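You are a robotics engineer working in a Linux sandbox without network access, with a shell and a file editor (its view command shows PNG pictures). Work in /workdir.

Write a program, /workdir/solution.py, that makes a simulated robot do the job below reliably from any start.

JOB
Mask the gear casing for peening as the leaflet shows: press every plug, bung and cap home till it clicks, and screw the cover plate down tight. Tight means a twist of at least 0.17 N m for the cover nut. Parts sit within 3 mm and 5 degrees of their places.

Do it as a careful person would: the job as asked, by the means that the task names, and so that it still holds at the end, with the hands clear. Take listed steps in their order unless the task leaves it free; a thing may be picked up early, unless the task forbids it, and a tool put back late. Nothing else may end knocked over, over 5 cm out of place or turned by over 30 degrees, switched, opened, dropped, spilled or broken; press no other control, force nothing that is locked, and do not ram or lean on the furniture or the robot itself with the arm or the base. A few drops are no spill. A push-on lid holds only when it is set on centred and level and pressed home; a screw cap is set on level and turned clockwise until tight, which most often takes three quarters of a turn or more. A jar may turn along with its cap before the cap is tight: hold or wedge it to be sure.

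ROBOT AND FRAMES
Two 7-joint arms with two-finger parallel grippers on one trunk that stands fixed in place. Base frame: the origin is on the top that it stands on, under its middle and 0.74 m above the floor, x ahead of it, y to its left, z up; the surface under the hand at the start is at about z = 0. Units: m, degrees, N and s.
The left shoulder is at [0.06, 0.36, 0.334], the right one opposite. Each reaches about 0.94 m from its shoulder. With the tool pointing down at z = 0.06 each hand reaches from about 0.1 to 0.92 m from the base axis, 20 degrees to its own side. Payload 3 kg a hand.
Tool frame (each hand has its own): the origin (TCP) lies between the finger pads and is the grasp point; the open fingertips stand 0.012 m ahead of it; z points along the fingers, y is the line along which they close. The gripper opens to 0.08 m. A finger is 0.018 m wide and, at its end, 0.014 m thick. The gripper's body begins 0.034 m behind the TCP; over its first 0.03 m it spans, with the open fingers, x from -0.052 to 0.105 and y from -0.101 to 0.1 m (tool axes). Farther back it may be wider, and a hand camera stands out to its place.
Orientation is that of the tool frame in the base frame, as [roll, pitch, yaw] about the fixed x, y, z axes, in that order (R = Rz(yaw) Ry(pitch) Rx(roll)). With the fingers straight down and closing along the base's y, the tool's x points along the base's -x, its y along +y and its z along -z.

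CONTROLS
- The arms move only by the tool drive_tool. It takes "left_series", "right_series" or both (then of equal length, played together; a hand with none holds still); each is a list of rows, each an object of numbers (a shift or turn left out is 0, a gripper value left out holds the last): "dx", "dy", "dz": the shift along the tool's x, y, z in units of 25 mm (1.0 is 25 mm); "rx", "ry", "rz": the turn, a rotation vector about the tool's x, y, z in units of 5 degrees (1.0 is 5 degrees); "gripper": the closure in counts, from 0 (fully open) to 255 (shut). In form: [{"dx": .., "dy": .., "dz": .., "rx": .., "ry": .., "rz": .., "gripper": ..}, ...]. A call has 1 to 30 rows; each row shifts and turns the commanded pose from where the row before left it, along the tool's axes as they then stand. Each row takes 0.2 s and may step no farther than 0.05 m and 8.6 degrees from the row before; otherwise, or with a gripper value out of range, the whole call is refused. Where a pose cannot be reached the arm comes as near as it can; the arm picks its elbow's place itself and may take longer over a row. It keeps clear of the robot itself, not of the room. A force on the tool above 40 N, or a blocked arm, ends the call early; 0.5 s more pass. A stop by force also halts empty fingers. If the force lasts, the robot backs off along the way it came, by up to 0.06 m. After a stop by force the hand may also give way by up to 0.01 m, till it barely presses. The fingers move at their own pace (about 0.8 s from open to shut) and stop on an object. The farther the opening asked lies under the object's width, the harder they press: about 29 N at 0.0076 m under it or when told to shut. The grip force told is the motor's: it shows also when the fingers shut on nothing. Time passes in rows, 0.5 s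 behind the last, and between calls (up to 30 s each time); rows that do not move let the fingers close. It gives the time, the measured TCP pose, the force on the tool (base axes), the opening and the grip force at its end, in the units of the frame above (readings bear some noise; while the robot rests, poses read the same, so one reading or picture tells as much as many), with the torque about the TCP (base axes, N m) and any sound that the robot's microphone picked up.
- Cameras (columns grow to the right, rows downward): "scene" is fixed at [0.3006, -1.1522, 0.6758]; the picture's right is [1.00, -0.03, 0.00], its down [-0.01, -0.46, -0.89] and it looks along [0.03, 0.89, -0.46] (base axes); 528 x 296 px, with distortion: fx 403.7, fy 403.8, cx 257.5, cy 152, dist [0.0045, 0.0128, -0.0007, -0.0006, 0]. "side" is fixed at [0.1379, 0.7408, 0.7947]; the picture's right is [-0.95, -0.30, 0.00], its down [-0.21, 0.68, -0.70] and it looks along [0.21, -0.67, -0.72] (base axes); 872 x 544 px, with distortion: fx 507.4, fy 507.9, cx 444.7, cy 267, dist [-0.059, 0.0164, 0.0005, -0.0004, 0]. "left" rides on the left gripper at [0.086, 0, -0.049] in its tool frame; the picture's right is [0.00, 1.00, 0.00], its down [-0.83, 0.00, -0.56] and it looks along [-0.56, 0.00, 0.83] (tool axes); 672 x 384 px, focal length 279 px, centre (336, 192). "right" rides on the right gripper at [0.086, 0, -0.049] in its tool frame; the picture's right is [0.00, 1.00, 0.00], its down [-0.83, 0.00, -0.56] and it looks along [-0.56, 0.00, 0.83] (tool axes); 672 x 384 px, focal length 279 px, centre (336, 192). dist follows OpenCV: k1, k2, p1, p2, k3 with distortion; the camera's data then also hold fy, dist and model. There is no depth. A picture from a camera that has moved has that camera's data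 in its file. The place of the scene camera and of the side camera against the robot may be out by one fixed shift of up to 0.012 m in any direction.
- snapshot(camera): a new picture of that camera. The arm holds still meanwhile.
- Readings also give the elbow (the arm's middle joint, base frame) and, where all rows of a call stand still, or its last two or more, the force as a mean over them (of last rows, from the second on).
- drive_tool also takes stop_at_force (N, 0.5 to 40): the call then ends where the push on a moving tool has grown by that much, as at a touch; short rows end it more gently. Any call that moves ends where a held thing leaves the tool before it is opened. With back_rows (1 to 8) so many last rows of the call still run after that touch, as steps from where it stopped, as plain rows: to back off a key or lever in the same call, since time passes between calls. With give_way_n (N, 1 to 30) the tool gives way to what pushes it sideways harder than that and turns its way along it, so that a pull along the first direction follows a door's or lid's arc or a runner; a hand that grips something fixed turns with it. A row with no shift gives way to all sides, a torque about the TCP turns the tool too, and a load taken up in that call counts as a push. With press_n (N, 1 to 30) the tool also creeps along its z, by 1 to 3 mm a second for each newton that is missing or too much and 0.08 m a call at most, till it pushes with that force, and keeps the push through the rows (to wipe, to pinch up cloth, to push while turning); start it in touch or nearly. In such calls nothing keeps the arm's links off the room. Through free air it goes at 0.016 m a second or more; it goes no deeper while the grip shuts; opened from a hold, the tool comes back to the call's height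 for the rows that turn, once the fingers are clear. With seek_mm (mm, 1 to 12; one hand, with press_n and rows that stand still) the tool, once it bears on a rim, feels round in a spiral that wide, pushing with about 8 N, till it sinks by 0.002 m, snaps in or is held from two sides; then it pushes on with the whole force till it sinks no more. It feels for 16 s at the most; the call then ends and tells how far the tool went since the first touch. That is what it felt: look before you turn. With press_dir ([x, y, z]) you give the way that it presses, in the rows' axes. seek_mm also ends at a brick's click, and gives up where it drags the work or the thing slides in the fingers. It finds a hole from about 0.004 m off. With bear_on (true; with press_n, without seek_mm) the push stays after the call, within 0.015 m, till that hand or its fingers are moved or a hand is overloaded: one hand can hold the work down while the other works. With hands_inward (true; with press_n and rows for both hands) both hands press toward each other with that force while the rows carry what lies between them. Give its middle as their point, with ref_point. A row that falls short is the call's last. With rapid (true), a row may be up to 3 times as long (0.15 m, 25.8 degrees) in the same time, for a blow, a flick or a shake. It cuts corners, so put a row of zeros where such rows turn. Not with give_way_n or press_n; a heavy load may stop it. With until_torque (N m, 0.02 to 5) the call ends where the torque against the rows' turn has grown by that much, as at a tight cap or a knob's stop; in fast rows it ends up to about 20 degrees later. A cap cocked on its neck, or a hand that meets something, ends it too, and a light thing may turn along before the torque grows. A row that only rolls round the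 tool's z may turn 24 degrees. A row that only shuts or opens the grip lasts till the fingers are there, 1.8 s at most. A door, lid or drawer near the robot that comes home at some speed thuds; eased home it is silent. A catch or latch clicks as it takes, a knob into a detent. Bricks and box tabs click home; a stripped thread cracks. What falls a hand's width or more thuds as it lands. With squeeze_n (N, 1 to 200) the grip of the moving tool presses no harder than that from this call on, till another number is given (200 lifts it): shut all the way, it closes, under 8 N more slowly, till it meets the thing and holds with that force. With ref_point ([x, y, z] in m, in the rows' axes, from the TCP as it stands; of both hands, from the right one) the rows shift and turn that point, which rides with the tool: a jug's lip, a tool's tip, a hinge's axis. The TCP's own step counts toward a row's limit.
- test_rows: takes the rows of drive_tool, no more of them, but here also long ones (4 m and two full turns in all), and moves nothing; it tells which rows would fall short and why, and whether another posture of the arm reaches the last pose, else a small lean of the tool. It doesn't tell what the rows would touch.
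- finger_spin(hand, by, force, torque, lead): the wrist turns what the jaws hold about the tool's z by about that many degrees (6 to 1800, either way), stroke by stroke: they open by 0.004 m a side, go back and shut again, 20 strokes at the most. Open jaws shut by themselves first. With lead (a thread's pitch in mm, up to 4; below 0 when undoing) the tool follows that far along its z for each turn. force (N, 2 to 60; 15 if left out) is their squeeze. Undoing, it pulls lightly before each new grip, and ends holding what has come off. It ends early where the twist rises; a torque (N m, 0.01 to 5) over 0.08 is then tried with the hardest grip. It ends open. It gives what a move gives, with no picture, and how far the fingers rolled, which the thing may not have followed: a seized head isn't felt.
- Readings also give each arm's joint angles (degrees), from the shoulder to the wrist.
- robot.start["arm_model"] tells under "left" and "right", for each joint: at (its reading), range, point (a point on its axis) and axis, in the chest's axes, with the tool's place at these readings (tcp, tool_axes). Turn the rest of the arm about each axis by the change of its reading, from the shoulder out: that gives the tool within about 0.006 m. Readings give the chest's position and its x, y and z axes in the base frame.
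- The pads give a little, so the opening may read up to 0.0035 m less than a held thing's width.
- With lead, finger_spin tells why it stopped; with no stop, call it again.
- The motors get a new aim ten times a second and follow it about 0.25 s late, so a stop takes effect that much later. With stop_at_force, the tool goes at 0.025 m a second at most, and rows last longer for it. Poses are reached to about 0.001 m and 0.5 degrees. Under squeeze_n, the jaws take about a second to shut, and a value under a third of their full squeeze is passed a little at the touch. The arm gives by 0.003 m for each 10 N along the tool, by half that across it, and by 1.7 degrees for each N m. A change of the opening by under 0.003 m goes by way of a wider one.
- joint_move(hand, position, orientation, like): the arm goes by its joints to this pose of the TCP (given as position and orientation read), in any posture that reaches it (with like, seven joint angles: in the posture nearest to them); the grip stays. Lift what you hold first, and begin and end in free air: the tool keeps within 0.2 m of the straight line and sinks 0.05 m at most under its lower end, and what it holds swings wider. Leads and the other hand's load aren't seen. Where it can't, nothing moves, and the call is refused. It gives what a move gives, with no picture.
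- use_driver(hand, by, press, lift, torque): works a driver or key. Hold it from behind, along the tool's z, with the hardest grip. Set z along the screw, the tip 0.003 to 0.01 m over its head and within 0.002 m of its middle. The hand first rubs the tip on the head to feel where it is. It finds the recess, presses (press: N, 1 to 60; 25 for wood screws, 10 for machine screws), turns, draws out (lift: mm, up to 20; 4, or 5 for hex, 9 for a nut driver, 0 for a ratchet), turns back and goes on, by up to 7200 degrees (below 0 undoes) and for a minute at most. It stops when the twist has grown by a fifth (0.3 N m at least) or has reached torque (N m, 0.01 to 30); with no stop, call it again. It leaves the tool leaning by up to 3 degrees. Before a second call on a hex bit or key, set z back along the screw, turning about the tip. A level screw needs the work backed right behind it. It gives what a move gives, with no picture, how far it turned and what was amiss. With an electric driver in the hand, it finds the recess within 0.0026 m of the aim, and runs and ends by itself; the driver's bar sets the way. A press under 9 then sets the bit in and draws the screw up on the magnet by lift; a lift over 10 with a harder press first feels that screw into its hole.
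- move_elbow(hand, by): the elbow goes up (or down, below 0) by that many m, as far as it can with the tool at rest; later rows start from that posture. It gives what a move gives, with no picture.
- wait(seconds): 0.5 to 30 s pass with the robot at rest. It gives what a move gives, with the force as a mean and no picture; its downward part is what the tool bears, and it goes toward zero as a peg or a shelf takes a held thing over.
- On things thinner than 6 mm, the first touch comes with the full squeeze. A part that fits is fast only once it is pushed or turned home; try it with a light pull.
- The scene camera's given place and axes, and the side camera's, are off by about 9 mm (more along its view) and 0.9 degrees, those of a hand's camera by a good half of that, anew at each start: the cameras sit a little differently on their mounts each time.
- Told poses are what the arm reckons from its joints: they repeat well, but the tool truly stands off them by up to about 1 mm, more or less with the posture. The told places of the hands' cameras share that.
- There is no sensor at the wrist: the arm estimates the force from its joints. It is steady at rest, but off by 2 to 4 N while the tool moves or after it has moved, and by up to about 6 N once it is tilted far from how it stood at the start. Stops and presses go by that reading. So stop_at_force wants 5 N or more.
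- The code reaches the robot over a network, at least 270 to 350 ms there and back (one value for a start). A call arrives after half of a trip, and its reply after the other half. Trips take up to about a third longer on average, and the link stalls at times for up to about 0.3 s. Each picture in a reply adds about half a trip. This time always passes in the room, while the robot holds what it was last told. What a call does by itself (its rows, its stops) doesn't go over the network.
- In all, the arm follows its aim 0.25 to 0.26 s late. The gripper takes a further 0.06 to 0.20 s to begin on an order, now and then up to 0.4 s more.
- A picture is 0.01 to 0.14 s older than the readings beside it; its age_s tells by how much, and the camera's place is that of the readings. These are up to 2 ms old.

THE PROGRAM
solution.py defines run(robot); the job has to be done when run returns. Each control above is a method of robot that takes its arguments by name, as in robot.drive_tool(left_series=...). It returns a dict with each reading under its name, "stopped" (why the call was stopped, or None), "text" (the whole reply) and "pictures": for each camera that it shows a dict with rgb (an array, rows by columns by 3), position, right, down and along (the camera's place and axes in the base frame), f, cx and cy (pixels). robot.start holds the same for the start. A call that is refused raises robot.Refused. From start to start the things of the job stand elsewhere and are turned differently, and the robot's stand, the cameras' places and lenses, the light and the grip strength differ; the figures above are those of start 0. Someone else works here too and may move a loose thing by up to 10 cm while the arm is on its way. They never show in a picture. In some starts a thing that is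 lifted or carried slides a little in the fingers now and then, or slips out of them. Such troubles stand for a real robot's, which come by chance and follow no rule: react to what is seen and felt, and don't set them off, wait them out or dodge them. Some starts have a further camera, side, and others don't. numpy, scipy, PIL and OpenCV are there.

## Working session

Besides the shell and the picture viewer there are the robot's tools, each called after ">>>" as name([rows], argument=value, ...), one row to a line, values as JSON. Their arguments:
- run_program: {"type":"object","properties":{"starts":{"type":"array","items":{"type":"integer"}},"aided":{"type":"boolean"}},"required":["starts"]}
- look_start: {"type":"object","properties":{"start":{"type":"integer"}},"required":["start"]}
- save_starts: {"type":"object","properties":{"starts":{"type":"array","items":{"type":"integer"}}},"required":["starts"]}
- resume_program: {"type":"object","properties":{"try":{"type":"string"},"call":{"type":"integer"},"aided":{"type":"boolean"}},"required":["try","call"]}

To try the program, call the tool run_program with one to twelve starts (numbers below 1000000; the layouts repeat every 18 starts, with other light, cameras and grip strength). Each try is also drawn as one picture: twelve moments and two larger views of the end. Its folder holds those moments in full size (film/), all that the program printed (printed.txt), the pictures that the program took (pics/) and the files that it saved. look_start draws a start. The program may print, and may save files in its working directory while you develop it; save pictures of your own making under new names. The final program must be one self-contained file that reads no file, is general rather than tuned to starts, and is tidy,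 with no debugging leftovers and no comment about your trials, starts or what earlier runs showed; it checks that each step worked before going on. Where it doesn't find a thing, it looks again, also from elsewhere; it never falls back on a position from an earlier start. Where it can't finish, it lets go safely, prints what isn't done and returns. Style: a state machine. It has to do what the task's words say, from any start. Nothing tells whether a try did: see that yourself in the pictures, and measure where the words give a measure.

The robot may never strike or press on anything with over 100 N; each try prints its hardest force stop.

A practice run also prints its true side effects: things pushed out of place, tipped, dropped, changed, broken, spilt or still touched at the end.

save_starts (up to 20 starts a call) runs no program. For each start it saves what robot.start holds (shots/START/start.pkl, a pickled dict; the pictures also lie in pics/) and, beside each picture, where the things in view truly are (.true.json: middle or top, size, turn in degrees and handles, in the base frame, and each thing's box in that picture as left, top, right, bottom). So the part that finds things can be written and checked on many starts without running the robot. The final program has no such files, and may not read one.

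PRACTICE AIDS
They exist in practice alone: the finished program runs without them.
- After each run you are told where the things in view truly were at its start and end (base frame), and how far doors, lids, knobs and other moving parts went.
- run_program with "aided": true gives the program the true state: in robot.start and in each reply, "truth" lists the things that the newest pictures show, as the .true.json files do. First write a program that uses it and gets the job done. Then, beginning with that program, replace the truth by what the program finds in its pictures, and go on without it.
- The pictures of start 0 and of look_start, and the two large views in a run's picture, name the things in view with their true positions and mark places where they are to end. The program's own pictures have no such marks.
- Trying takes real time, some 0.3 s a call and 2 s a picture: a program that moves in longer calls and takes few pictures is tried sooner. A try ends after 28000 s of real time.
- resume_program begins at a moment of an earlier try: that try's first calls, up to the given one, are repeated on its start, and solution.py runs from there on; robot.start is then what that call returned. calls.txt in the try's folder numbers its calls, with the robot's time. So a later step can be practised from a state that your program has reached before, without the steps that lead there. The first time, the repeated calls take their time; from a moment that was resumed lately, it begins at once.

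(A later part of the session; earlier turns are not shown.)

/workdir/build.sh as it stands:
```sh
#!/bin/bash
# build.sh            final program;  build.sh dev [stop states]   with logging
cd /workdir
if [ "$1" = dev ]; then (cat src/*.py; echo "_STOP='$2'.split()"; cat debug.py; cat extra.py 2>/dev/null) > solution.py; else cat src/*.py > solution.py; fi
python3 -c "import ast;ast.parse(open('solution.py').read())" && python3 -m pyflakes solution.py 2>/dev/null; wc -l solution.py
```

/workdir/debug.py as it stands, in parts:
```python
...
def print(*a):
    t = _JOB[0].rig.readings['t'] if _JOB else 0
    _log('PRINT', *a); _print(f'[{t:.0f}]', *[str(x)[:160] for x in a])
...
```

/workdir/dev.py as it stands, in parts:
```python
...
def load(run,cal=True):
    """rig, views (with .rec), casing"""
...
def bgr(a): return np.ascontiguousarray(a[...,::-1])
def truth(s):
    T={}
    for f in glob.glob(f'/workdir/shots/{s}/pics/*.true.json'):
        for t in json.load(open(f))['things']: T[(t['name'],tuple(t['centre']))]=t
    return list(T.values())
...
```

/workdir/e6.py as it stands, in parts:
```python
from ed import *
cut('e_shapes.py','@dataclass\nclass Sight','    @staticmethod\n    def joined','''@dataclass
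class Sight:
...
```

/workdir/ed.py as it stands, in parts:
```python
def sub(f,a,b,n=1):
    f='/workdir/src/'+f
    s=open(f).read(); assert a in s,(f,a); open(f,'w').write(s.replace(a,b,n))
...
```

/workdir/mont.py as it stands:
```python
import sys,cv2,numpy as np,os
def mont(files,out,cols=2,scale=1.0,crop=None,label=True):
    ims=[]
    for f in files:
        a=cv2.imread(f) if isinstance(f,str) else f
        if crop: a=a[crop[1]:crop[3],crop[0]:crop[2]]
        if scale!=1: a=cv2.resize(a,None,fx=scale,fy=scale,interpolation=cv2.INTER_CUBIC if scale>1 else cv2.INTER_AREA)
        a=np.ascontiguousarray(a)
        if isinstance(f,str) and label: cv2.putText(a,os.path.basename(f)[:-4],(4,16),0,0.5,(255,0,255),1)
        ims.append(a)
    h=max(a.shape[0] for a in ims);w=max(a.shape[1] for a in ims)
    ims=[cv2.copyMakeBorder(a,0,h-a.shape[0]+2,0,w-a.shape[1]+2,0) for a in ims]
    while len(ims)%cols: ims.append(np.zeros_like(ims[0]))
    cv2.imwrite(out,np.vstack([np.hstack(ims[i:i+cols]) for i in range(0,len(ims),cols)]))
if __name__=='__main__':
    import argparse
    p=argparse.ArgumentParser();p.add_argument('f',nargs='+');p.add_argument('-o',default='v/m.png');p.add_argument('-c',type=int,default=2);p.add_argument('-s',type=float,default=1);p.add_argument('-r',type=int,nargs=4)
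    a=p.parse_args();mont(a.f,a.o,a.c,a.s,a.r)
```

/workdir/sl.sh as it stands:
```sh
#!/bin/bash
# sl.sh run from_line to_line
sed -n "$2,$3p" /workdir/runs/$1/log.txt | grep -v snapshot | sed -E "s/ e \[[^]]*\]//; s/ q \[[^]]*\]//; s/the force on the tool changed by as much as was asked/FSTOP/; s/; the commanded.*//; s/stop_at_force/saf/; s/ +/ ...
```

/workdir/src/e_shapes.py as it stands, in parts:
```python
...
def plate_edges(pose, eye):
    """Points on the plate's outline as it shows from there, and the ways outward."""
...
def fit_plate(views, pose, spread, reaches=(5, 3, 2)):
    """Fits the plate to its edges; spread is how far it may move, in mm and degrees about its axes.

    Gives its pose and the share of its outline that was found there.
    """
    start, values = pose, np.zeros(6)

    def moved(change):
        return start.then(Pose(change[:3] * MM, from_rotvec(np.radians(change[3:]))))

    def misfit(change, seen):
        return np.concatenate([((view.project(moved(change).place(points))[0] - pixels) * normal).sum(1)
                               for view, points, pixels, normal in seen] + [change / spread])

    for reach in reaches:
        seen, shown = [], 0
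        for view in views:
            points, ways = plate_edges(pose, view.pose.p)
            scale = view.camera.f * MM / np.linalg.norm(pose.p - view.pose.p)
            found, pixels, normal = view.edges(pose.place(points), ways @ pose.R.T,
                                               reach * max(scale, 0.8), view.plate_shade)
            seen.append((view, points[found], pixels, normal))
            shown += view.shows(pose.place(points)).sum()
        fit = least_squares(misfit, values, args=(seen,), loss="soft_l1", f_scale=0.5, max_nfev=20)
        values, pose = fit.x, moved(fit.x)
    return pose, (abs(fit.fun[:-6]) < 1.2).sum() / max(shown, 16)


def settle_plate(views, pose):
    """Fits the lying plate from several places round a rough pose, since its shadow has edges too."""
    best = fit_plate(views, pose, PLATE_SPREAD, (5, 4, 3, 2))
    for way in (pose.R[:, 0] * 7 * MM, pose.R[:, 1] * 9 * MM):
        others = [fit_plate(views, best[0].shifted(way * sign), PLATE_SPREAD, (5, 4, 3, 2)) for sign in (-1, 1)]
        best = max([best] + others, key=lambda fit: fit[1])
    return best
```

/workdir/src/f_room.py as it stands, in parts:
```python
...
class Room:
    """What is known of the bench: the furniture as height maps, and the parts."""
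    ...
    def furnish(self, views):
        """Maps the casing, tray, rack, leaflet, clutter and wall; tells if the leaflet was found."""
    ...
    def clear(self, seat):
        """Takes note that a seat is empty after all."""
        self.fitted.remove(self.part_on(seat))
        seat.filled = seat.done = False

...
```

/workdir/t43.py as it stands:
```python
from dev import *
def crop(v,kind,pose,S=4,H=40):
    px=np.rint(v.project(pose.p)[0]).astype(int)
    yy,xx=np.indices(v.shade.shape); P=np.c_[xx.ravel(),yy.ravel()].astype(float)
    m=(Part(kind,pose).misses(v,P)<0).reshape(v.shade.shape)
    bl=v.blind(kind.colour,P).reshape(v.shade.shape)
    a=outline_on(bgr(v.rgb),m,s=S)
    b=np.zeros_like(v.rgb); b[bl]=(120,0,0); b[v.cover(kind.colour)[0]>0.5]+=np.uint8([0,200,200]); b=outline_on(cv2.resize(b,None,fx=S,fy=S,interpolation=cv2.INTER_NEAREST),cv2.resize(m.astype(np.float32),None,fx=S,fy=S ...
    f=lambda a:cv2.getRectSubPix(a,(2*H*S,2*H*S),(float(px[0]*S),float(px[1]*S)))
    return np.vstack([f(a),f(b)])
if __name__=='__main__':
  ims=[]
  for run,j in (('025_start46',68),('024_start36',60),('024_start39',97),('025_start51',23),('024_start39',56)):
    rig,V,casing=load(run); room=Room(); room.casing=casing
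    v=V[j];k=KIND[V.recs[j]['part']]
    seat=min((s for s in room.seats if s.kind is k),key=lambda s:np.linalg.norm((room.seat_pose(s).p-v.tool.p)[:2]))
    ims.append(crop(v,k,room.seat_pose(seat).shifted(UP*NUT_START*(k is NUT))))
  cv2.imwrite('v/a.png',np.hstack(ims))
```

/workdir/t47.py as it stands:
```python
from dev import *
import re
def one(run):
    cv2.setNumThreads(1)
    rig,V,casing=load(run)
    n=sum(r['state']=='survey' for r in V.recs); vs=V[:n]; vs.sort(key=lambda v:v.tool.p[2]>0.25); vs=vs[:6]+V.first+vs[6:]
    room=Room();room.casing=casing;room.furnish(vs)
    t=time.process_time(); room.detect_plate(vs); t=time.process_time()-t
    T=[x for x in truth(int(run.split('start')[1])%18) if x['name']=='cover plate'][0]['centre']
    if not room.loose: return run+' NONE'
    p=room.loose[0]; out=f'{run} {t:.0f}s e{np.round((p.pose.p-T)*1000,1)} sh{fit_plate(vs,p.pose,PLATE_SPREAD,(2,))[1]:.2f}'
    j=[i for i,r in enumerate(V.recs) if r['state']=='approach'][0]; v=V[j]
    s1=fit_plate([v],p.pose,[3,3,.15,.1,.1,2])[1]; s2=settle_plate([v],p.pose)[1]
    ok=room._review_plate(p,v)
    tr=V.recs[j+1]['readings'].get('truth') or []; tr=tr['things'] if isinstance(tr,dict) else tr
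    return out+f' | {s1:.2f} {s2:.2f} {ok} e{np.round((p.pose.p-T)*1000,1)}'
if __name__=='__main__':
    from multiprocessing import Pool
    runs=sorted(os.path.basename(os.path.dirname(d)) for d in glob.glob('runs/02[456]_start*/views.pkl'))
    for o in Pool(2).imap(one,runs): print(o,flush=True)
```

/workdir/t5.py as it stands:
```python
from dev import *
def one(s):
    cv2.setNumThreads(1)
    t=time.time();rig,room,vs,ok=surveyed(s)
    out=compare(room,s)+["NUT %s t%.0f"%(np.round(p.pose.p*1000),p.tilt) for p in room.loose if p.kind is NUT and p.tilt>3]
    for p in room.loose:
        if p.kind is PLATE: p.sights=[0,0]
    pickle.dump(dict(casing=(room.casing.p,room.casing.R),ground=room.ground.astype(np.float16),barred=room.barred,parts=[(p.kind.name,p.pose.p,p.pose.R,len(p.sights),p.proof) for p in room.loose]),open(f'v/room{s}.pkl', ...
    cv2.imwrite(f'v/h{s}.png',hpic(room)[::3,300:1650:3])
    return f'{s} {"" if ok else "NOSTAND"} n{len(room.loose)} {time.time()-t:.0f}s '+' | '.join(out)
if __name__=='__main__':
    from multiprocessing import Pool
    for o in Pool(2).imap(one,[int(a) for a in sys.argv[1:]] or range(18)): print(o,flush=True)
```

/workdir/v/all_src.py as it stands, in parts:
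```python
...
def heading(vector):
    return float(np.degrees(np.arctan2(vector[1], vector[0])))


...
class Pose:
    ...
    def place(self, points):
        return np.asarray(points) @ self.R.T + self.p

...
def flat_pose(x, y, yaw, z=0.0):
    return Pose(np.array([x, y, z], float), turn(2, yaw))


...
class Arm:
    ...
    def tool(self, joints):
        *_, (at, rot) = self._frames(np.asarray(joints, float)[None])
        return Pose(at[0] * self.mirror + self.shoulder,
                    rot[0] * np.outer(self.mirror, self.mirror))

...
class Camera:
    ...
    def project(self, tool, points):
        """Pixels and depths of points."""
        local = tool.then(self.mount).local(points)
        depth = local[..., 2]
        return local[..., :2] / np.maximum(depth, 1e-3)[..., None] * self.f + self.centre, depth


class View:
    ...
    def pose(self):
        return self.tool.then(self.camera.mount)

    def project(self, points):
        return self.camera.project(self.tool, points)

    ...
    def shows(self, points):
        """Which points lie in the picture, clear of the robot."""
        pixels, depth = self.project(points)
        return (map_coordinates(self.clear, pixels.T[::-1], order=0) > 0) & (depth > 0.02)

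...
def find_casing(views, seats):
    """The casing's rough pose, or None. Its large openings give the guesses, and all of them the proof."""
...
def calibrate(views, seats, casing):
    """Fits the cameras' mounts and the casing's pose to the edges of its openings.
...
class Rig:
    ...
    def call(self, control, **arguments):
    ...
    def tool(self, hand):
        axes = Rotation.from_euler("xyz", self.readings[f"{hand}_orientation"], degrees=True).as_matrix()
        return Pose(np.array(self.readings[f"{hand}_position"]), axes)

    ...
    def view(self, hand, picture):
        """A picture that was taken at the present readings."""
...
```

```bash
cd /workdir; grep -A3 "PRINT The cover plate doesn't" runs/025_start42/log.txt | cut -c1-150 | grep TRUE; ./sl.sh 026_start57 392 412; echo ...; ./sl.sh 026_start57 630 650; echo ...;  ./sl.sh 026_start57 695 735; echo; ./sl.sh 026_start55 996 1016
```

```text
    TRUE [ 443. -296.    9.] tilt 0 tool  est [ 443.7 -295.3    8.4]
 249 t666.5 joint r [289.9 186.6 150.1] d3 F [0.4 1.5 0.3] g34.8/0 
 250 t668.1 drive3 r [290. 186.1 112. ] F [0.4 0. 0.2] g0.0/24 
 251 t671.4 drive11 r [289.2 186.6 97.4] F [-2.4 -4.4 12.9] g0.0/24 {'saf': 22}
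 252 t673.2 drive4 r [289.5 185.9 150.5] F [-1.7 -0.7 -1.3] g0.0/25 
 TRUE [290. 186. 69.] tilt 0 tool est 
CHOOSE 
 plan right wide plug [333.7 348.5 27.7] t2 -> [266.8 246.5 68.5] cost 1.9 0.8 0.2 th0 o0.0 z28.7 w18 cpu 0.5
APPROACH wide plug
 253 t676.4 joint r [333.2 348.4 150.1] d0 F [-0.4 0.5 0.9] g0.0/24 
 254 t678.2 drive3 r [333.9 347.8 89.7] F [-0.5 0.9 -0.6] g34.0/0 
 plan right wide plug [333.8 348.4 27.4] t1 -> [266.8 246.5 68.5] cost 1.9 0.8 0.2 th0 o0.0 z28.7 w18 cpu 0.3
 TRUE [334. 348. 29.] tilt 0 tool est [333.8 348.4 27.4]
GRIP wide plug
 256 t683.3 drive15 r [333.4 348.1 40.1] F [-0.4 1.1 0.3] g34.0/0 {'saf': 10}
 257 t685.4 drive1 r [333.4 348. 40.2] F [-0.4 1.1 0.6] g15.0/31 
 258 t687.4 drive5 r [333.4 347.9 150.4] F [-0.5 -0.2 0.6] g0.0/25 heard: thud
PRINT The wide plug has left the fingers.
 259 t689.1 drive2 r [333.3 347.9 150.2] F [-0.3 0.3 0.6] g23.9/0 
 TRUE [333. 350. 29.] tilt 0 tool est 
SEARCH 
...
 375 t1000.9 joint r [506.3 58.5 310.5] d1 F [0.4 1.4 0.2] g0.0/24 
 376 t1003.6 joint r [359.9 192.6 150.1] d1 F [0.5 0.7 -1.5] g0.0/24 
 377 t1005.3 drive3 r [359.9 193.2 105.8] F [0.9 -0.1 -0.9] g0.0/24 
 378 t1008.6 drive11 r [360.4 193.7 90.7] F [-2.3 -5.2 12.4] g0.0/24 {'saf': 22}
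 379 t1010.4 drive4 r [360.3 192.6 150.2] F [0.1 1.6 -1.7] g0.0/25 
 TRUE [360. 193. 67.] tilt 0 tool est 
CHOOSE 
 plan right stud cap [432.3 122.1 10.7] t1 -> [219.5 192.9 67. ] cost 2.8 0.3 1.0 th14 o0.0 z16.6 w18 cpu 0.3
APPROACH stud cap
 380 t1012.5 joint r [432. 122.7 150.4] d1 F [-0.4 -1.1 -1.6] g0.0/24 
 381 t1014.4 drive4 r [432.6 121.8 66.3] F [-0.4 -0.4 -0.1] g33.1/0 
 plan right stud cap [432.2 122.1 10.7] t1 -> [219.5 192.9 67. ] cost 2.8 0.2 1.0 th14 o0.0 z16.6 w18 cpu 0.2
 TRUE [433. 122. 11.] tilt 0 tool est [432.2 122.1 10.7]
GRIP stud cap
 383 t1019.6 drive15 r [432.9 121.9 17.1] F [0.2 -1.5 0.3] g33.1/0 {'saf': 10}
 384 t1021.3 drive1 r [432.8 121.8 17.1] F [0.4 -1.3 0. ] g14.4/31 
 385 t1024.0 drive6 r [432.7 122.2 150.9] F [-1.4 1. 0.1] g0.0/24 STOP 6 (right): the held thing left the tool
PRINT The stud cap has left the fingers.
 386 t1026.0 drive2 r [432.7 122.2 150.8] F [-1.7 0.9 0.4] g23.9/0 
 TRUE [436. 131. 7.] tilt 88 tool est 
...
 427 t1136.3 joint r [435.5 131.5 149.6] d0 F [-2.8 -0.5 -0.5] g23.9/0 
 428 t1138.1 drive4 r [436. 131.3 66.8] F [-1.3 2.1 -1. ] g31.9/0 
 plan right stud cap [436. 131.9 7.1] t87 -> [420. -420. 8.] cost 12.0 1.2 1.7 th99 o8.1 z11.2 w25 cpu 11.1
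 TRUE [436. 131. 7.] tilt 88 tool est [436. 131.9 7.1]
GRIP stud cap
 430 t1154.5 drive16 r [435.4 131.5 15.4] F [0.2 -0.9 0.9] g40.1/0 {'saf': 10}
 431 t1156.1 drive1 r [435.5 131.5 15.7] F [0.4 -1.3 1. ] g13.9/31 
 432 t1158.3 drive6 r [435.6 131.3 149.4] F [0.2 -0.5 -2. ] g13.9/31 
 held [-2.6 0. 7.9] lean 101.0 0.0 
 TRUE [444. 128. 141.] tilt 90 tool [-10.9 -0.2 5.8] est 
CARRY stud cap
 433 t1160.7 joint r [534.5 -209.8 282. ] d1 F [-0.7 1.9 0.2] g13.9/31 
 434 t1163.2 joint r [421.1 -418.3 150.5] d3 F [-0.7 -1. -0.4] g13.7/31 
 435 t1165.8 drive4 r [420.3 -419.9 66.2] F [-1.7 -1.7 0.5] g13.7/31 
 in_hand True
PRINT The stud cap has shifted in the fingers.
 held [-7.8 0. 3.6] lean 151.0 0.0 shift 
 TRUE [420. -430. 57.] tilt 94 tool [-11.7 0. 7.1] est 
REPLAN stud cap
 437 t1168.8 drive4 r [420. -419.2 150.7] F [-0.4 0.4 0.7] g13.7/31 
CARRY stud cap
 438 t1181.9 joint r [419.9 -417.6 150.7] d1 F [-0.9 0.6 -0.5] g13.7/31 
 439 t1183.8 drive4 r [420.3 -417.5 70.1] F [-0.8 1.6 0.6] g13.7/31 
 in_hand True
 held [-10.9 0. 6.1] lean 151.0 0.0 shift 
 TRUE [420. -420. 57.] tilt 54 tool [-11.8 0.2 6.3] est 
LAY stud cap
 441 t1188.8 drive14 r [420.6 -418.4 25.7] F [-0.4 1.9 -0.6] g13.7/31 {'saf': 6} STOP 14 (right): FSTOP
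 442 t1191.8 drive7 r [420.2 -417.9 150.1] F [-0.5 1.1 -0.2] g22.6/0 
EXAMINE stud cap
 443 t1197.7 joint r [438.7 -432.1 150.4] d0 F [-0.4 0.9 0.6] g22.6/0 
 446 t1207.5 joint r [431. -401.9 150.8] d4 F [-0.6 -0.8 -1. ] g22.6/0 
 casing [289.8 119.4 0. ] -0.03
 stud cap [418.3 -422.2 6.8] t89 n2 0.6
CHOOSE 
 plan right stud cap [418.3 -422.2 6.8] t89 -> [219.5 192.9 67. ] cost 10.9 2.8 4.7 th42 o9.0 z15.1 w14 cpu 0.4

APPROACH small plug
 562 t1297.3 joint r [369.5 -817.7 318. ] d2 F [0.1 -1.2 -1.7] g0.0/23 head pan, tilt: [0.6, 64.7]
 563 t1303.1 joint l [468.2 294.1 150.6] d34 F [0.9 -0.8 0.8] g0.0/23 head pan, tilt: [0.6, 64.7]
 564 t1304.8 drive4 l [467.7 293.8 78.5] F [1.1 -1.7 0.6] g32.0/0 head pan, tilt: [0.6, 64.7]
 plan left small plug [466.6 286.3 19. ] t97 -> [450. 510. 8.2] cost 6.0 1.9 0.4 th72 o8.2 z7.7 w20 cpu 6.9
 TRUE [466. 286. 20.] tilt 96 tool est [466.6 286.3 19. ]
GRIP small plug
 566 t1316.1 drive15 l [468. 294.5 28.5] F [2. -1.9 1.2] g32.0/0 {'saf': 10} head pan, tilt: [0.6, 64.7]
 567 t1317.6 drive1 l [468. 294.6 28.5] F [1.7 -2.1 1.1] g14.9/30 head pan, tilt: [0.6, 64.7]
 568 t1319.6 drive6 l [467.8 294. 150.9] F [1.1 -1.3 0.5] g14.9/30 head pan, tilt: [0.6, 64.7]
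 held [-11.5 0. 5.2] lean -71.9 -0.0 
 TRUE [466. 286. 142.] tilt 96 tool [-11.2 -0.4 4.6] est 
CARRY small plug
 569 t1321.5 joint l [442.3 510.2 150.1] d2 F [0.5 -1.8 0.6] g14.9/30 head pan, tilt: [0.6, 64.7]
 570 t1323.2 drive4 l [441.8 510. 67.2] F [0.7 -1.1 1.1] g0.0/23 head pan, tilt: [0.6, 64.7] heard: thud
PRINT The small plug has left the fingers.
 572 t1325.8 drive5 l [442.2 510.3 150.5] F [-0.1 -0.7 -0.6] g24.0/0 head pan, tilt: [0.6, 64.7]
 TRUE [396. 509. 8.] tilt 96 tool est 
SEARCH 
```

```bash
cd /workdir; cat > t46.py <<'E'
from t43 import *
ims=[]
for run in ('025_start42','025_start44','024_start38'):
    rig,V,casing=load(run)
    t=[x for x in truth(int(run.split('start')[1])%18) if x['name']=='cover plate'][0]
    P=flat_pose(*t['centre'][:2],t.get('turn',t.get('yaw',t.get('turned'))) ,t['centre'][2])
    j=[i for i,r in enumerate(V.recs) if r['state']=='approach'][0]; v=V[j]
    row=[]
    for img in (bgr(v.rgb),cv2.cvtColor(np.uint8(np.clip((v.plate_shade-3.3)*130,0,255)),cv2.COLOR_GRAY2BGR)):
        a=img.copy()
        if not row:
            for q in v.project(P.place(plate_edges(P,v.pose.p)[0]))[0]: cv2.circle(a,tuple(np.rint(q).astype(int).tolist()),1,(0,255,0),-1)
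        row.append(a[:,130:540])
    ims.append(np.vstack(row))
cv2.imwrite('v/a.png',np.hstack(ims))
E
python3 t46.py
```

```text
(no output)
```

View /workdir/v/a.png

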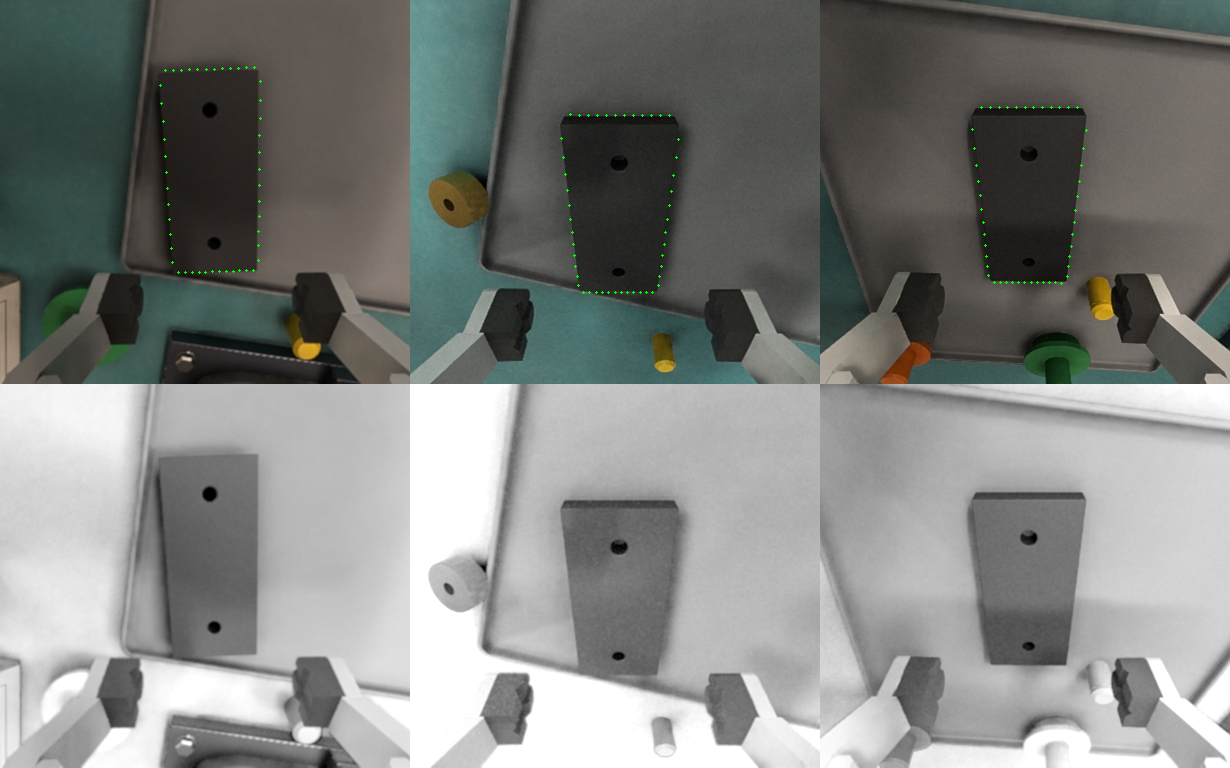

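```bash
cd /workdir; cat > v/e.py <<'E'
import sys; sys.path.insert(0,'/workdir')
from ed import *
sub('e_shapes.py','''        seen, shown = [], 0
''','''        seen, limits, shown = [], [], 0
''')
sub('e_shapes.py','''            shown += view.shows(pose.place(points)).sum()
''','''            limits += [max(1.2, scale)] * len(pixels)
            shown += view.shows(pose.place(points)).sum()
''')
sub('e_shapes.py','(abs(fit.fun[:-6]) < 1.2)','(abs(fit.fun[:-6]) < limits)')
E
python3 v/e.py; OMP_NUM_THREADS=1 python3 t47.py 2>&1 | sed 's/  */ /g; s/_start/ /' | awk '!/1.00 1.00/'
```

```text
024 30 5s e[ 0.1 -0.4 -0.1] sh0.93 | 0.96 0.96 True e[ 0.6 -0.7 -1.2]
024 33 5s e[-0. 0. 0.1] sh0.95 | 0.88 0.88 True e[-0.3 -0.3 -1.5]
024 35 4s e[ 1. -0.3 -0.7] sh0.97 | 0.96 0.96 True e[ 1.8 0.3 -1.5]
024 38 5s e[-0.3 -0.1 -0. ] sh0.96 | 0.69 0.73 True e[-0. -0.3 -0.1]
024 39 6s e[0.6 0.1 0. ] sh0.92 | 0.90 0.90 True e[ 1.2 0.9 -1.1]
024 41 6s e[-0.3 0. -0.4] sh0.92 | 0.98 0.98 True e[-0.5 -0.4 -0.7]
025 42 5s e[ 0.6 0.5 -0.7] sh0.94 | 0.67 0.67 True e[ 0.7 0.7 -0.6]
025 44 5s e[-0.1 -0.1 -0.2] sh0.98 | 0.69 0.71 True e[ 0.1 -0.3 -0.5]
025 45 6s e[0.3 0.4 0.2] sh0.91 | 0.00 0.27 False e[13.9 9.7 0.3]
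025 52 5s e[ 0.2 -0.3 0.1] sh0.86 | 0.02 0.02 False e[0.4 0.2 0.1]
025 59 5s e[-0.4 -0. 0.4] sh0.87 | 0.83 0.83 True e[-0.7 -0.6 0.3]
026 55 5s e[ 1. -0.5 -0.2] sh0.88 | 0.83 0.83 True e[ 0.9 -0.6 -0.6]
026 56 6s e[ 0.1 -0.3 0.1] sh0.98 | 0.79 0.79 True e[ 0.1 -0.4 -1.2]
026 57 5s e[-0.3 1. -0.5] sh0.97 | 0.90 0.90 True e[ 0.4 0.7 -0.4]
026 60 5s e[ 0.3 0.5 -0.8] sh0.97 | 0.65 0.65 True e[ 0.5 -0.2 -1.1]
026 62 5s e[-0. 0. -0.3] sh0.97 | 0.79 0.81 True e[-0.1 -0.4 -0.6]
026 63 5s e[-0.1 0.8 0.1] sh0.91 | 0.94 0.94 True e[-0.5 0.2 -0.7]
```

```bash
cd /workdir; for s in 55 57 60 61 63; do awk -v s=$s '/^[A-Z]+ /{st=$1} /passed its limit/{print s, st, $0}' runs/026_start$s/log.txt | sed -E "s/ e \[[^]]*\]//; s/ q \[[^]]*\]//; s/ +/ /g" | cut -c1-150; done; cat src/a_geo.py | head -30; cat src/b_arm.py | head -50
```

```text
55 TIGHTEN 229 t496.9 drive12 l [307. -73.7 87.7] F [ 0.3 -0.4 1.9] g23.6/30 {'until_torque': 0.3} head pan, tilt: [0.6, 64.7] STOP 9 (left): the forc
55 TIGHTEN 238 t516.6 drive12 l [307. -74. 88.1] F [-0.2 -3.6 -0.1] g24.0/30 {'until_torque': 0.3} head pan, tilt: [0.6, 64.7] STOP 2 (left): the forc
57 TIGHTEN 145 t375.9 drive12 r [325.6 25.1 87.2] F [ 1. 0.7 -1.2] g23.8/31 {'until_torque': 0.3} STOP 5 (right): the force on the tool passed its lim
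57 TIGHTEN 211 t561.5 drive12 l [254.9 27. 87.2] F [ 0.1 -0.5 1.6] g24.1/31 {'until_torque': 0.3} STOP 12 (left): the force on the tool passed its lim
60 TIGHTEN 150 t362.0 drive12 l [ 375.3 -123.8 87.2] F [ 2.2 -2.5 0.2] g23.8/27 {'until_torque': 0.3} STOP 11 (left): the force on the tool passed its
60 TIGHTEN 211 t518.3 drive12 l [ 305. -123. 87.8] F [ 1.3 -0.5 1.7] g23.8/27 {'until_torque': 0.3} STOP 12 (left): the force on the tool passed its l
61 TIGHTEN 128 t294.7 drive12 l [375.9 -24.4 88.1] F [ 1.7 1.3 -1.1] g23.9/25 {'until_torque': 0.3} STOP 3 (left): the force on the tool passed its li
63 PRESS 331 t865.6 drive11 l [269.2 132.2 90.6] F [-0.4 1.7 2.5] g0.0/0 {'stop_at_force': 22} STOP 7 (left): the force on the tool passed its limit a
"""Masks a gear casing for peening, in the order of the leaflet.

The two hand cameras find the casing, the parts and what stands around them.
A planner picks hand, grip and posture for each part; a state machine then
fetches it, sets it on, drives it home and checks the result.

Lengths are in metres and angles in degrees, in the robot's base frame.
"""
import re
from collections import Counter
from dataclasses import dataclass, field, replace
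from enum import Enum, auto
from functools import cached_property, lru_cache, reduce
from itertools import combinations, product

import cv2
import numpy as np
from scipy.ndimage import distance_transform_edt, map_coordinates
from scipy.optimize import least_squares, minimize
from scipy.spatial.transform import Rotation

# --------------------------------------------------------------- geometry

MM = 0.001
UP = np.array([0.0, 0.0, 1.0])
HANDS = ("left", "right")
TOOL_DOWN = np.diag([-1.0, 1.0, -1.0])


def other_hand(hand):

# ------------------------------------------------------------- kinematics

UPPER_ARM, FOREARM, ELBOW_OFFSET = 0.316, 0.384, 0.0825
WRIST_TO_TCP = np.array([-0.088, 0.0, 0.207])
JOINT_AXES = (2, 1, 2, 1, 2, 1, 2)
# From each joint to the next one, with the right arm stretched upright.
JOINT_STEPS = np.array([[0, 0, 0], [0, 0, 0], [0, 0, 0], [ELBOW_OFFSET, 0, UPPER_ARM],
                        [-ELBOW_OFFSET, 0, FOREARM], [0, 0, 0], WRIST_TO_TCP])
# Balls that fill the right arm: joint (from 0) that carries it, x, y, z, radius in mm.
ARM_BALLS = np.array([
    [0, 0, 0, -165, 58], [0, 0, -10, -115, 58], [0, 0, -35, -60, 60], [0, 0, -68, 0, 62],
    [1, 0, 68, 0, 62], [1, 0, 35, 60, 60], [1, 0, 10, 115, 58], [1, 0, 0, 170, 58],
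    [2, 0, 0, 220, 58], [2, 35, 28, 270, 56], [2, 82, 55, 316, 57],
    [3, 0, -55, 0, 57], [3, -45, -25, 45, 56], [3, -82, 0, 95, 58],
    [4, 0, 0, -240, 56], [4, 0, 35, -185, 46], [4, 0, 70, -130, 38], [4, 0, 82, -70, 40],
    [4, 0, 78, 0, 53], [4, 0, 35, 0, 52],
    [5, 0, 0, 0, 52], [5, -88, 0, -35, 47], [5, -88, 0, 20, 47],
    [6, 0, 0, -130, 46], [6, 0, 50, -122, 34],
    [6, 0, 0, -88, 36], [6, 0, 38, -85, 34], [6, 0, -38, -85, 34],
    [6, 0, 75, -82, 30], [6, 0, -75, -82, 30], [6, 0, 80, -55, 24], [6, 0, -80, -55, 24],
    [6, 0, 40, -55, 24], [6, 0, -40, -55, 24], [6, 0, 0, -55, 24],
    [6, 88, 0, -52, 24], [6, 60, 0, -85, 18],
    [6, 0, 22, -20, 16], [6, 0, -22, -20, 16], [6, 0, 16, 0, 13], [6, 0, -16, 0, 13]])
BALL_JOINT = ARM_BALLS[:, 0]
BALL_RADIUS = ARM_BALLS[:, 4] * MM
# Balls that fill an arm's foot, from the point under the shoulder, and the camera mast.
FOOT_BALLS = MM * np.array([
    [0, 0, 15, 74], [0, 0, 65, 68], [0, 0, 115, 62], [-80, 0, 45, 72],
    [-35, 45, 10, 50], [-35, -45, 10, 50], [-100, 40, 10, 50], [-100, -40, 10, 50]])
FOOT_RADIUS, FOOT_TOP = 92 * MM, 158 * MM       # of the cylinder round a foot
MAST_BALLS = MM * np.array(
    [[0, 0, 25, 54], [45, 0, 92, 30], [0, 0, 85, 42], [-50, 0, 92, 32], [-90, 0, 92, 32]]
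    + [[-0.22 * (z - 100), 0, z, 26] for z in range(130, 1000, 35)])


class Arm:
    """Forward and inverse kinematics of one arm; the left is the right one mirrored."""

    def __init__(self, hand, model, chest):
        self.side = 1.0 if hand == "left" else -1.0
        self.mirror = np.array([1.0, -self.side, 1.0])
        self.shoulder = np.array(model["point"][0]) + chest
        self.low, self.high = np.array(model["range"]).T
        self.foot = FOOT_BALLS + np.r_[self.shoulder[:2], 0, 0]

    def _frames(self, joints):
        rot = np.broadcast_to(np.eye(3), (len(joints), 3, 3))
        at = np.zeros((len(joints), 3))
        for i, axis in enumerate(JOINT_AXES):
```

```bash
cd /workdir; n=$(grep -n " 331 t865" runs/026_start63/log.txt | cut -d: -f1); ./sl.sh 026_start63 $((n-22)) $((n+6)); grep " 331 t865" runs/026_start63/log.txt
```

```text
 322 t846.5 drive6 l [168.2 -130.6 150.5] F [-0.6 -0.2 -1.1] g14.4/22 
 held [-3.6 0. 6.5] lean 27.9 0.0 
 TRUE [169. -131. 144.] tilt 0 tool [-3.5 0.7 5.5] est 
CARRY stud cap
 323 t848.7 joint l [269.9 133.4 150.2] d0 F [0.3 1.3 1.2] g14.4/21 
 324 t850.2 drive3 l [269.7 132.8 106.7] F [0.1 0.9 2. ] g14.4/21 
 in_hand True
 held [-4.1 0. 7.4] lean 27.9 0.0 shift [-0.5 -0.3 0. ]
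 TRUE [270. 133. 100.] tilt 1 tool [-3.4 0.3 5.8] est 
SET stud cap
 326 t855.8 drive20 l [269.4 132.1 74.1] F [-1.4 1.3 16. ] g14.4/22 {'saf': 18} heard: snap
 TRUE [270. 132. 67.] tilt 0 tool [-3.9 0.1 6. ] est 
RELEASE stud cap
 327 t858.3 drive5 l [268.4 133. 150. ] F [2.1 1.3 -0.1] g23.6/0 
 shows_at ('stud cap', np.True_)
 TRUE [270. 132. 67.] tilt 0 tool est 
CHOOSE 
PRESS stud cap
 329 t861.9 joint l [269.6 133.6 150.3] d2 F [1.2 0. 0.6] g23.6/0 
 330 t863.3 drive3 l [269.2 132.7 104.7] F [2.5 0.1 0.6] g0.0/14 
 331 t865.6 drive11 l [269.2 132.2 90.6] F [-0.4 1.7 2.5] g0.0/0 {'saf': 22} STOP 7 (left): the force on the tool passed its limit at 40 N (the readings are from after th
 332 t867.3 drive4 l [269.7 132.9 150. ] F [0.1 1.1 1.5] g0.0/0 
 TRUE [270. 132. 67.] tilt 0 tool est 
CHOOSE 
 plan right stud cap [592.4 -130.7 11.2] t1 -> [269.5 242.6 67. ] cost 3.3 1.1 1.4 th0 o0.0 z13.6 w18 cpu 0.3
APPROACH stud cap
 333 t872.4 joint l [369.6 818. 318.2] d2 F [1.1 1. 1.4] g0.0/0 
  331 t865.6 drive11 l [269.2 132.2  90.6] q [-25 -18  88 168  56  22 -21]  F [-0.4  1.7  2.5] g0.0/0 e [-0.2 -0.6  6.5] {'stop_at_force': 22} STOP 7 (left): the force on the tool passed its limit at 40 N (the readings are from after the stop)
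```

```bash
cd /workdir; cat > t48.py <<'E'
import dev
from dev import *
LOG=[]
_s=dev.search
def spy(*a,**k):
    r=_s(*a,**k); LOG.append((sys._getframe(1).f_code.co_name,r[1],r[0])); return r
dev.search=spy
_sc=dev.seeming_casing
def spy2(*a,**k):
    r=_sc(*a,**k); LOG.append(('seem',r[1],r[0])); return r
dev.seeming_casing=spy2
def one(run):
    cv2.setNumThreads(1); LOG.clear()
    rig,V,casing=load(run,cal=False)
    n=sum(r['state']=='survey' for r in V.recs); vs=V[:n]; vs.sort(key=lambda v:v.tool.p[2]>0.25); room=Room()
    c=find_casing(V.first+vs[6:],room.seats); a=sorted(round(x[1],2) for x in LOG if x[0]=='seem')
    vs=vs[:6]+V.first+vs[6:]
    room.casing,mis=calibrate(vs,room.seats,c); LOG.clear(); room.furnish(vs)
    o=[x for x in LOG if x[0]=='find_outline']
    return f'{run[2]}/{run[9:]} n{n} {a[-2:]} mis{mis:.2f} '+' '.join('%.2f'%x[1] for x in o)+f' stand {np.round(o[2][2].p[:2]*1000)} {heading(o[2][2].R[:,0]):.0f}'
if __name__=='__main__':
    from multiprocessing import Pool
    runs=sorted(os.path.basename(os.path.dirname(d)) for d in glob.glob('runs/02[456]_start*/views.pkl'))
    for o in Pool(2).imap(one,runs): print(o,flush=True)
E
OMP_NUM_THREADS=1 python3 t48.py 2>&1 | sed 's/  */ /g'
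```

```text
4/30 n14 [0.52, 0.59] mis0.50 0.88 0.79 0.92 stand [492. 16.] 0
4/31 n14 [0.5, 0.54] mis0.25 0.97 0.99 0.91 stand [556. 272.] 2
4/32 n14 [0.47, 0.49] mis0.50 1.00 0.73 0.83 stand [552. 114.] 4
4/33 n14 [0.48, 0.49] mis0.25 0.98 0.85 0.86 stand [552. 96.] 2
4/34 n14 [0.49, 0.54] mis0.28 1.00 0.97 0.90 stand [544. 164.] 2
4/35 n14 [0.46, 0.5] mis0.27 1.00 0.99 0.95 stand [534. -70.] 2
4/36 n14 [0.49, 0.5] mis0.26 0.96 1.00 0.89 stand [552. 98.] -2
4/37 n14 [0.47, 0.48] mis0.49 0.99 0.96 0.99 stand [540. 0.] 0
4/38 n14 [0.47, 0.49] mis0.25 1.00 0.81 0.96 stand [522. 336.] 2
4/39 n14 [0.38, 0.7] mis0.25 1.00 0.99 0.85 stand [496. 114.] -2
4/40 n13 [0.42, 0.57] mis0.47 1.00 0.83 0.95 stand [482. 202.] -4
4/41 n14 [0.46, 0.54] mis0.25 1.00 0.93 0.98 stand [544. 108.] 0
5/42 n14 [0.44, 0.45] mis0.49 1.00 0.92 0.85 stand [538. -4.] 0
5/43 n14 [0.5, 0.5] mis0.26 1.00 0.99 0.84 stand [548. 76.] 2
5/44 n14 [0.45, 0.47] mis0.25 0.97 0.91 0.84 stand [544. 56.] 2
5/45 n14 [0.51, 0.56] mis0.25 0.98 1.00 0.97 stand [560. 150.] 0
5/46 n14 [0.47, 0.48] mis0.26 0.96 0.96 0.86 stand [556. 42.] 2
5/47 n14 [0.46, 0.47] mis0.26 0.98 0.94 0.88 stand [554. 14.] 2
5/48 n14 [0.56, 0.64] mis0.27 0.96 0.85 0.84 stand [496. 14.] 0
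5/49 n14 [0.53, 0.57] mis0.26 0.97 0.94 0.96 stand [556. 274.] 0
5/50 n14 [0.49, 0.56] mis0.25 1.00 0.86 0.85 stand [552. 116.] 2
5/51 n14 [0.48, 0.49] mis0.26 0.98 0.90 0.91 stand [552. 96.] 2
5/52 n14 [0.47, 0.51] mis0.26 1.00 0.93 0.88 stand [542. 164.] 2
5/59 n14 [0.47, 0.54] mis0.49 1.00 0.88 0.99 stand [544. 108.] 0
6/53 n14 [0.45, 0.47] mis0.48 1.00 0.97 0.95 stand [534. -70.] 2
6/54 n14 [0.51, 0.53] mis0.25 0.96 0.96 0.92 stand [550. 98.] -2
6/55 n14 [0.5, 0.54] mis0.25 0.99 0.94 0.93 stand [538. 0.] 0
6/56 n14 [0.5, 0.52] mis0.26 1.00 0.86 0.96 stand [524. 336.] 2
6/57 n14 [0.51, 0.66] mis0.26 1.00 0.93 0.85 stand [494. 114.] -2
6/58 n13 [0.4, 0.57] mis0.50 1.00 0.78 0.93 stand [480. 202.] -4
6/60 n14 [0.43, 0.46] mis0.25 1.00 0.97 0.92 stand [536. -6.] 0
6/61 n14 [0.49, 0.51] mis0.26 1.00 0.97 0.97 stand [550. 76.] 2
6/62 n14 [0.51, 0.52] mis0.25 0.97 0.90 0.87 stand [542. 58.] 2
6/63 n14 [0.49, 0.57] mis0.27 0.98 1.00 0.97 stand [562. 150.] 0
6/69 n14 [0.5, 0.51] mis0.25 0.98 0.91 0.87 stand [552. 96.] 2
```

```bash
cd /workdir
OMP_NUM_THREADS=1 python3 t5.py 0 3 8 10 13 17 2>&1 | cut -c1-200; ./build.sh dev
```

```text
0  n17 14s extra cover nut [ 455. -244.   11.] t1 n7
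3  n17 15s extra cover nut [401. -99.  12.] t5 n7 | NUT [401. -99.  12.] t5
8  n17 15s extra cover nut [ 544. -207.    8.] t1 n6 | NUT [ 225. -315.   10.] t24
10  n17 15s extra small plug [327. 483.  16.] t1 n4
13  n17 13s extra cover nut [ 282. -274.    9.] t25 n4 | NUT [ 282. -274.    9.] t25
17  n17 14s extra cover nut [ 449. -382.   11.] t1 n6 | NUT [ 306. -215.    8.] t4
2439 solution.py
```

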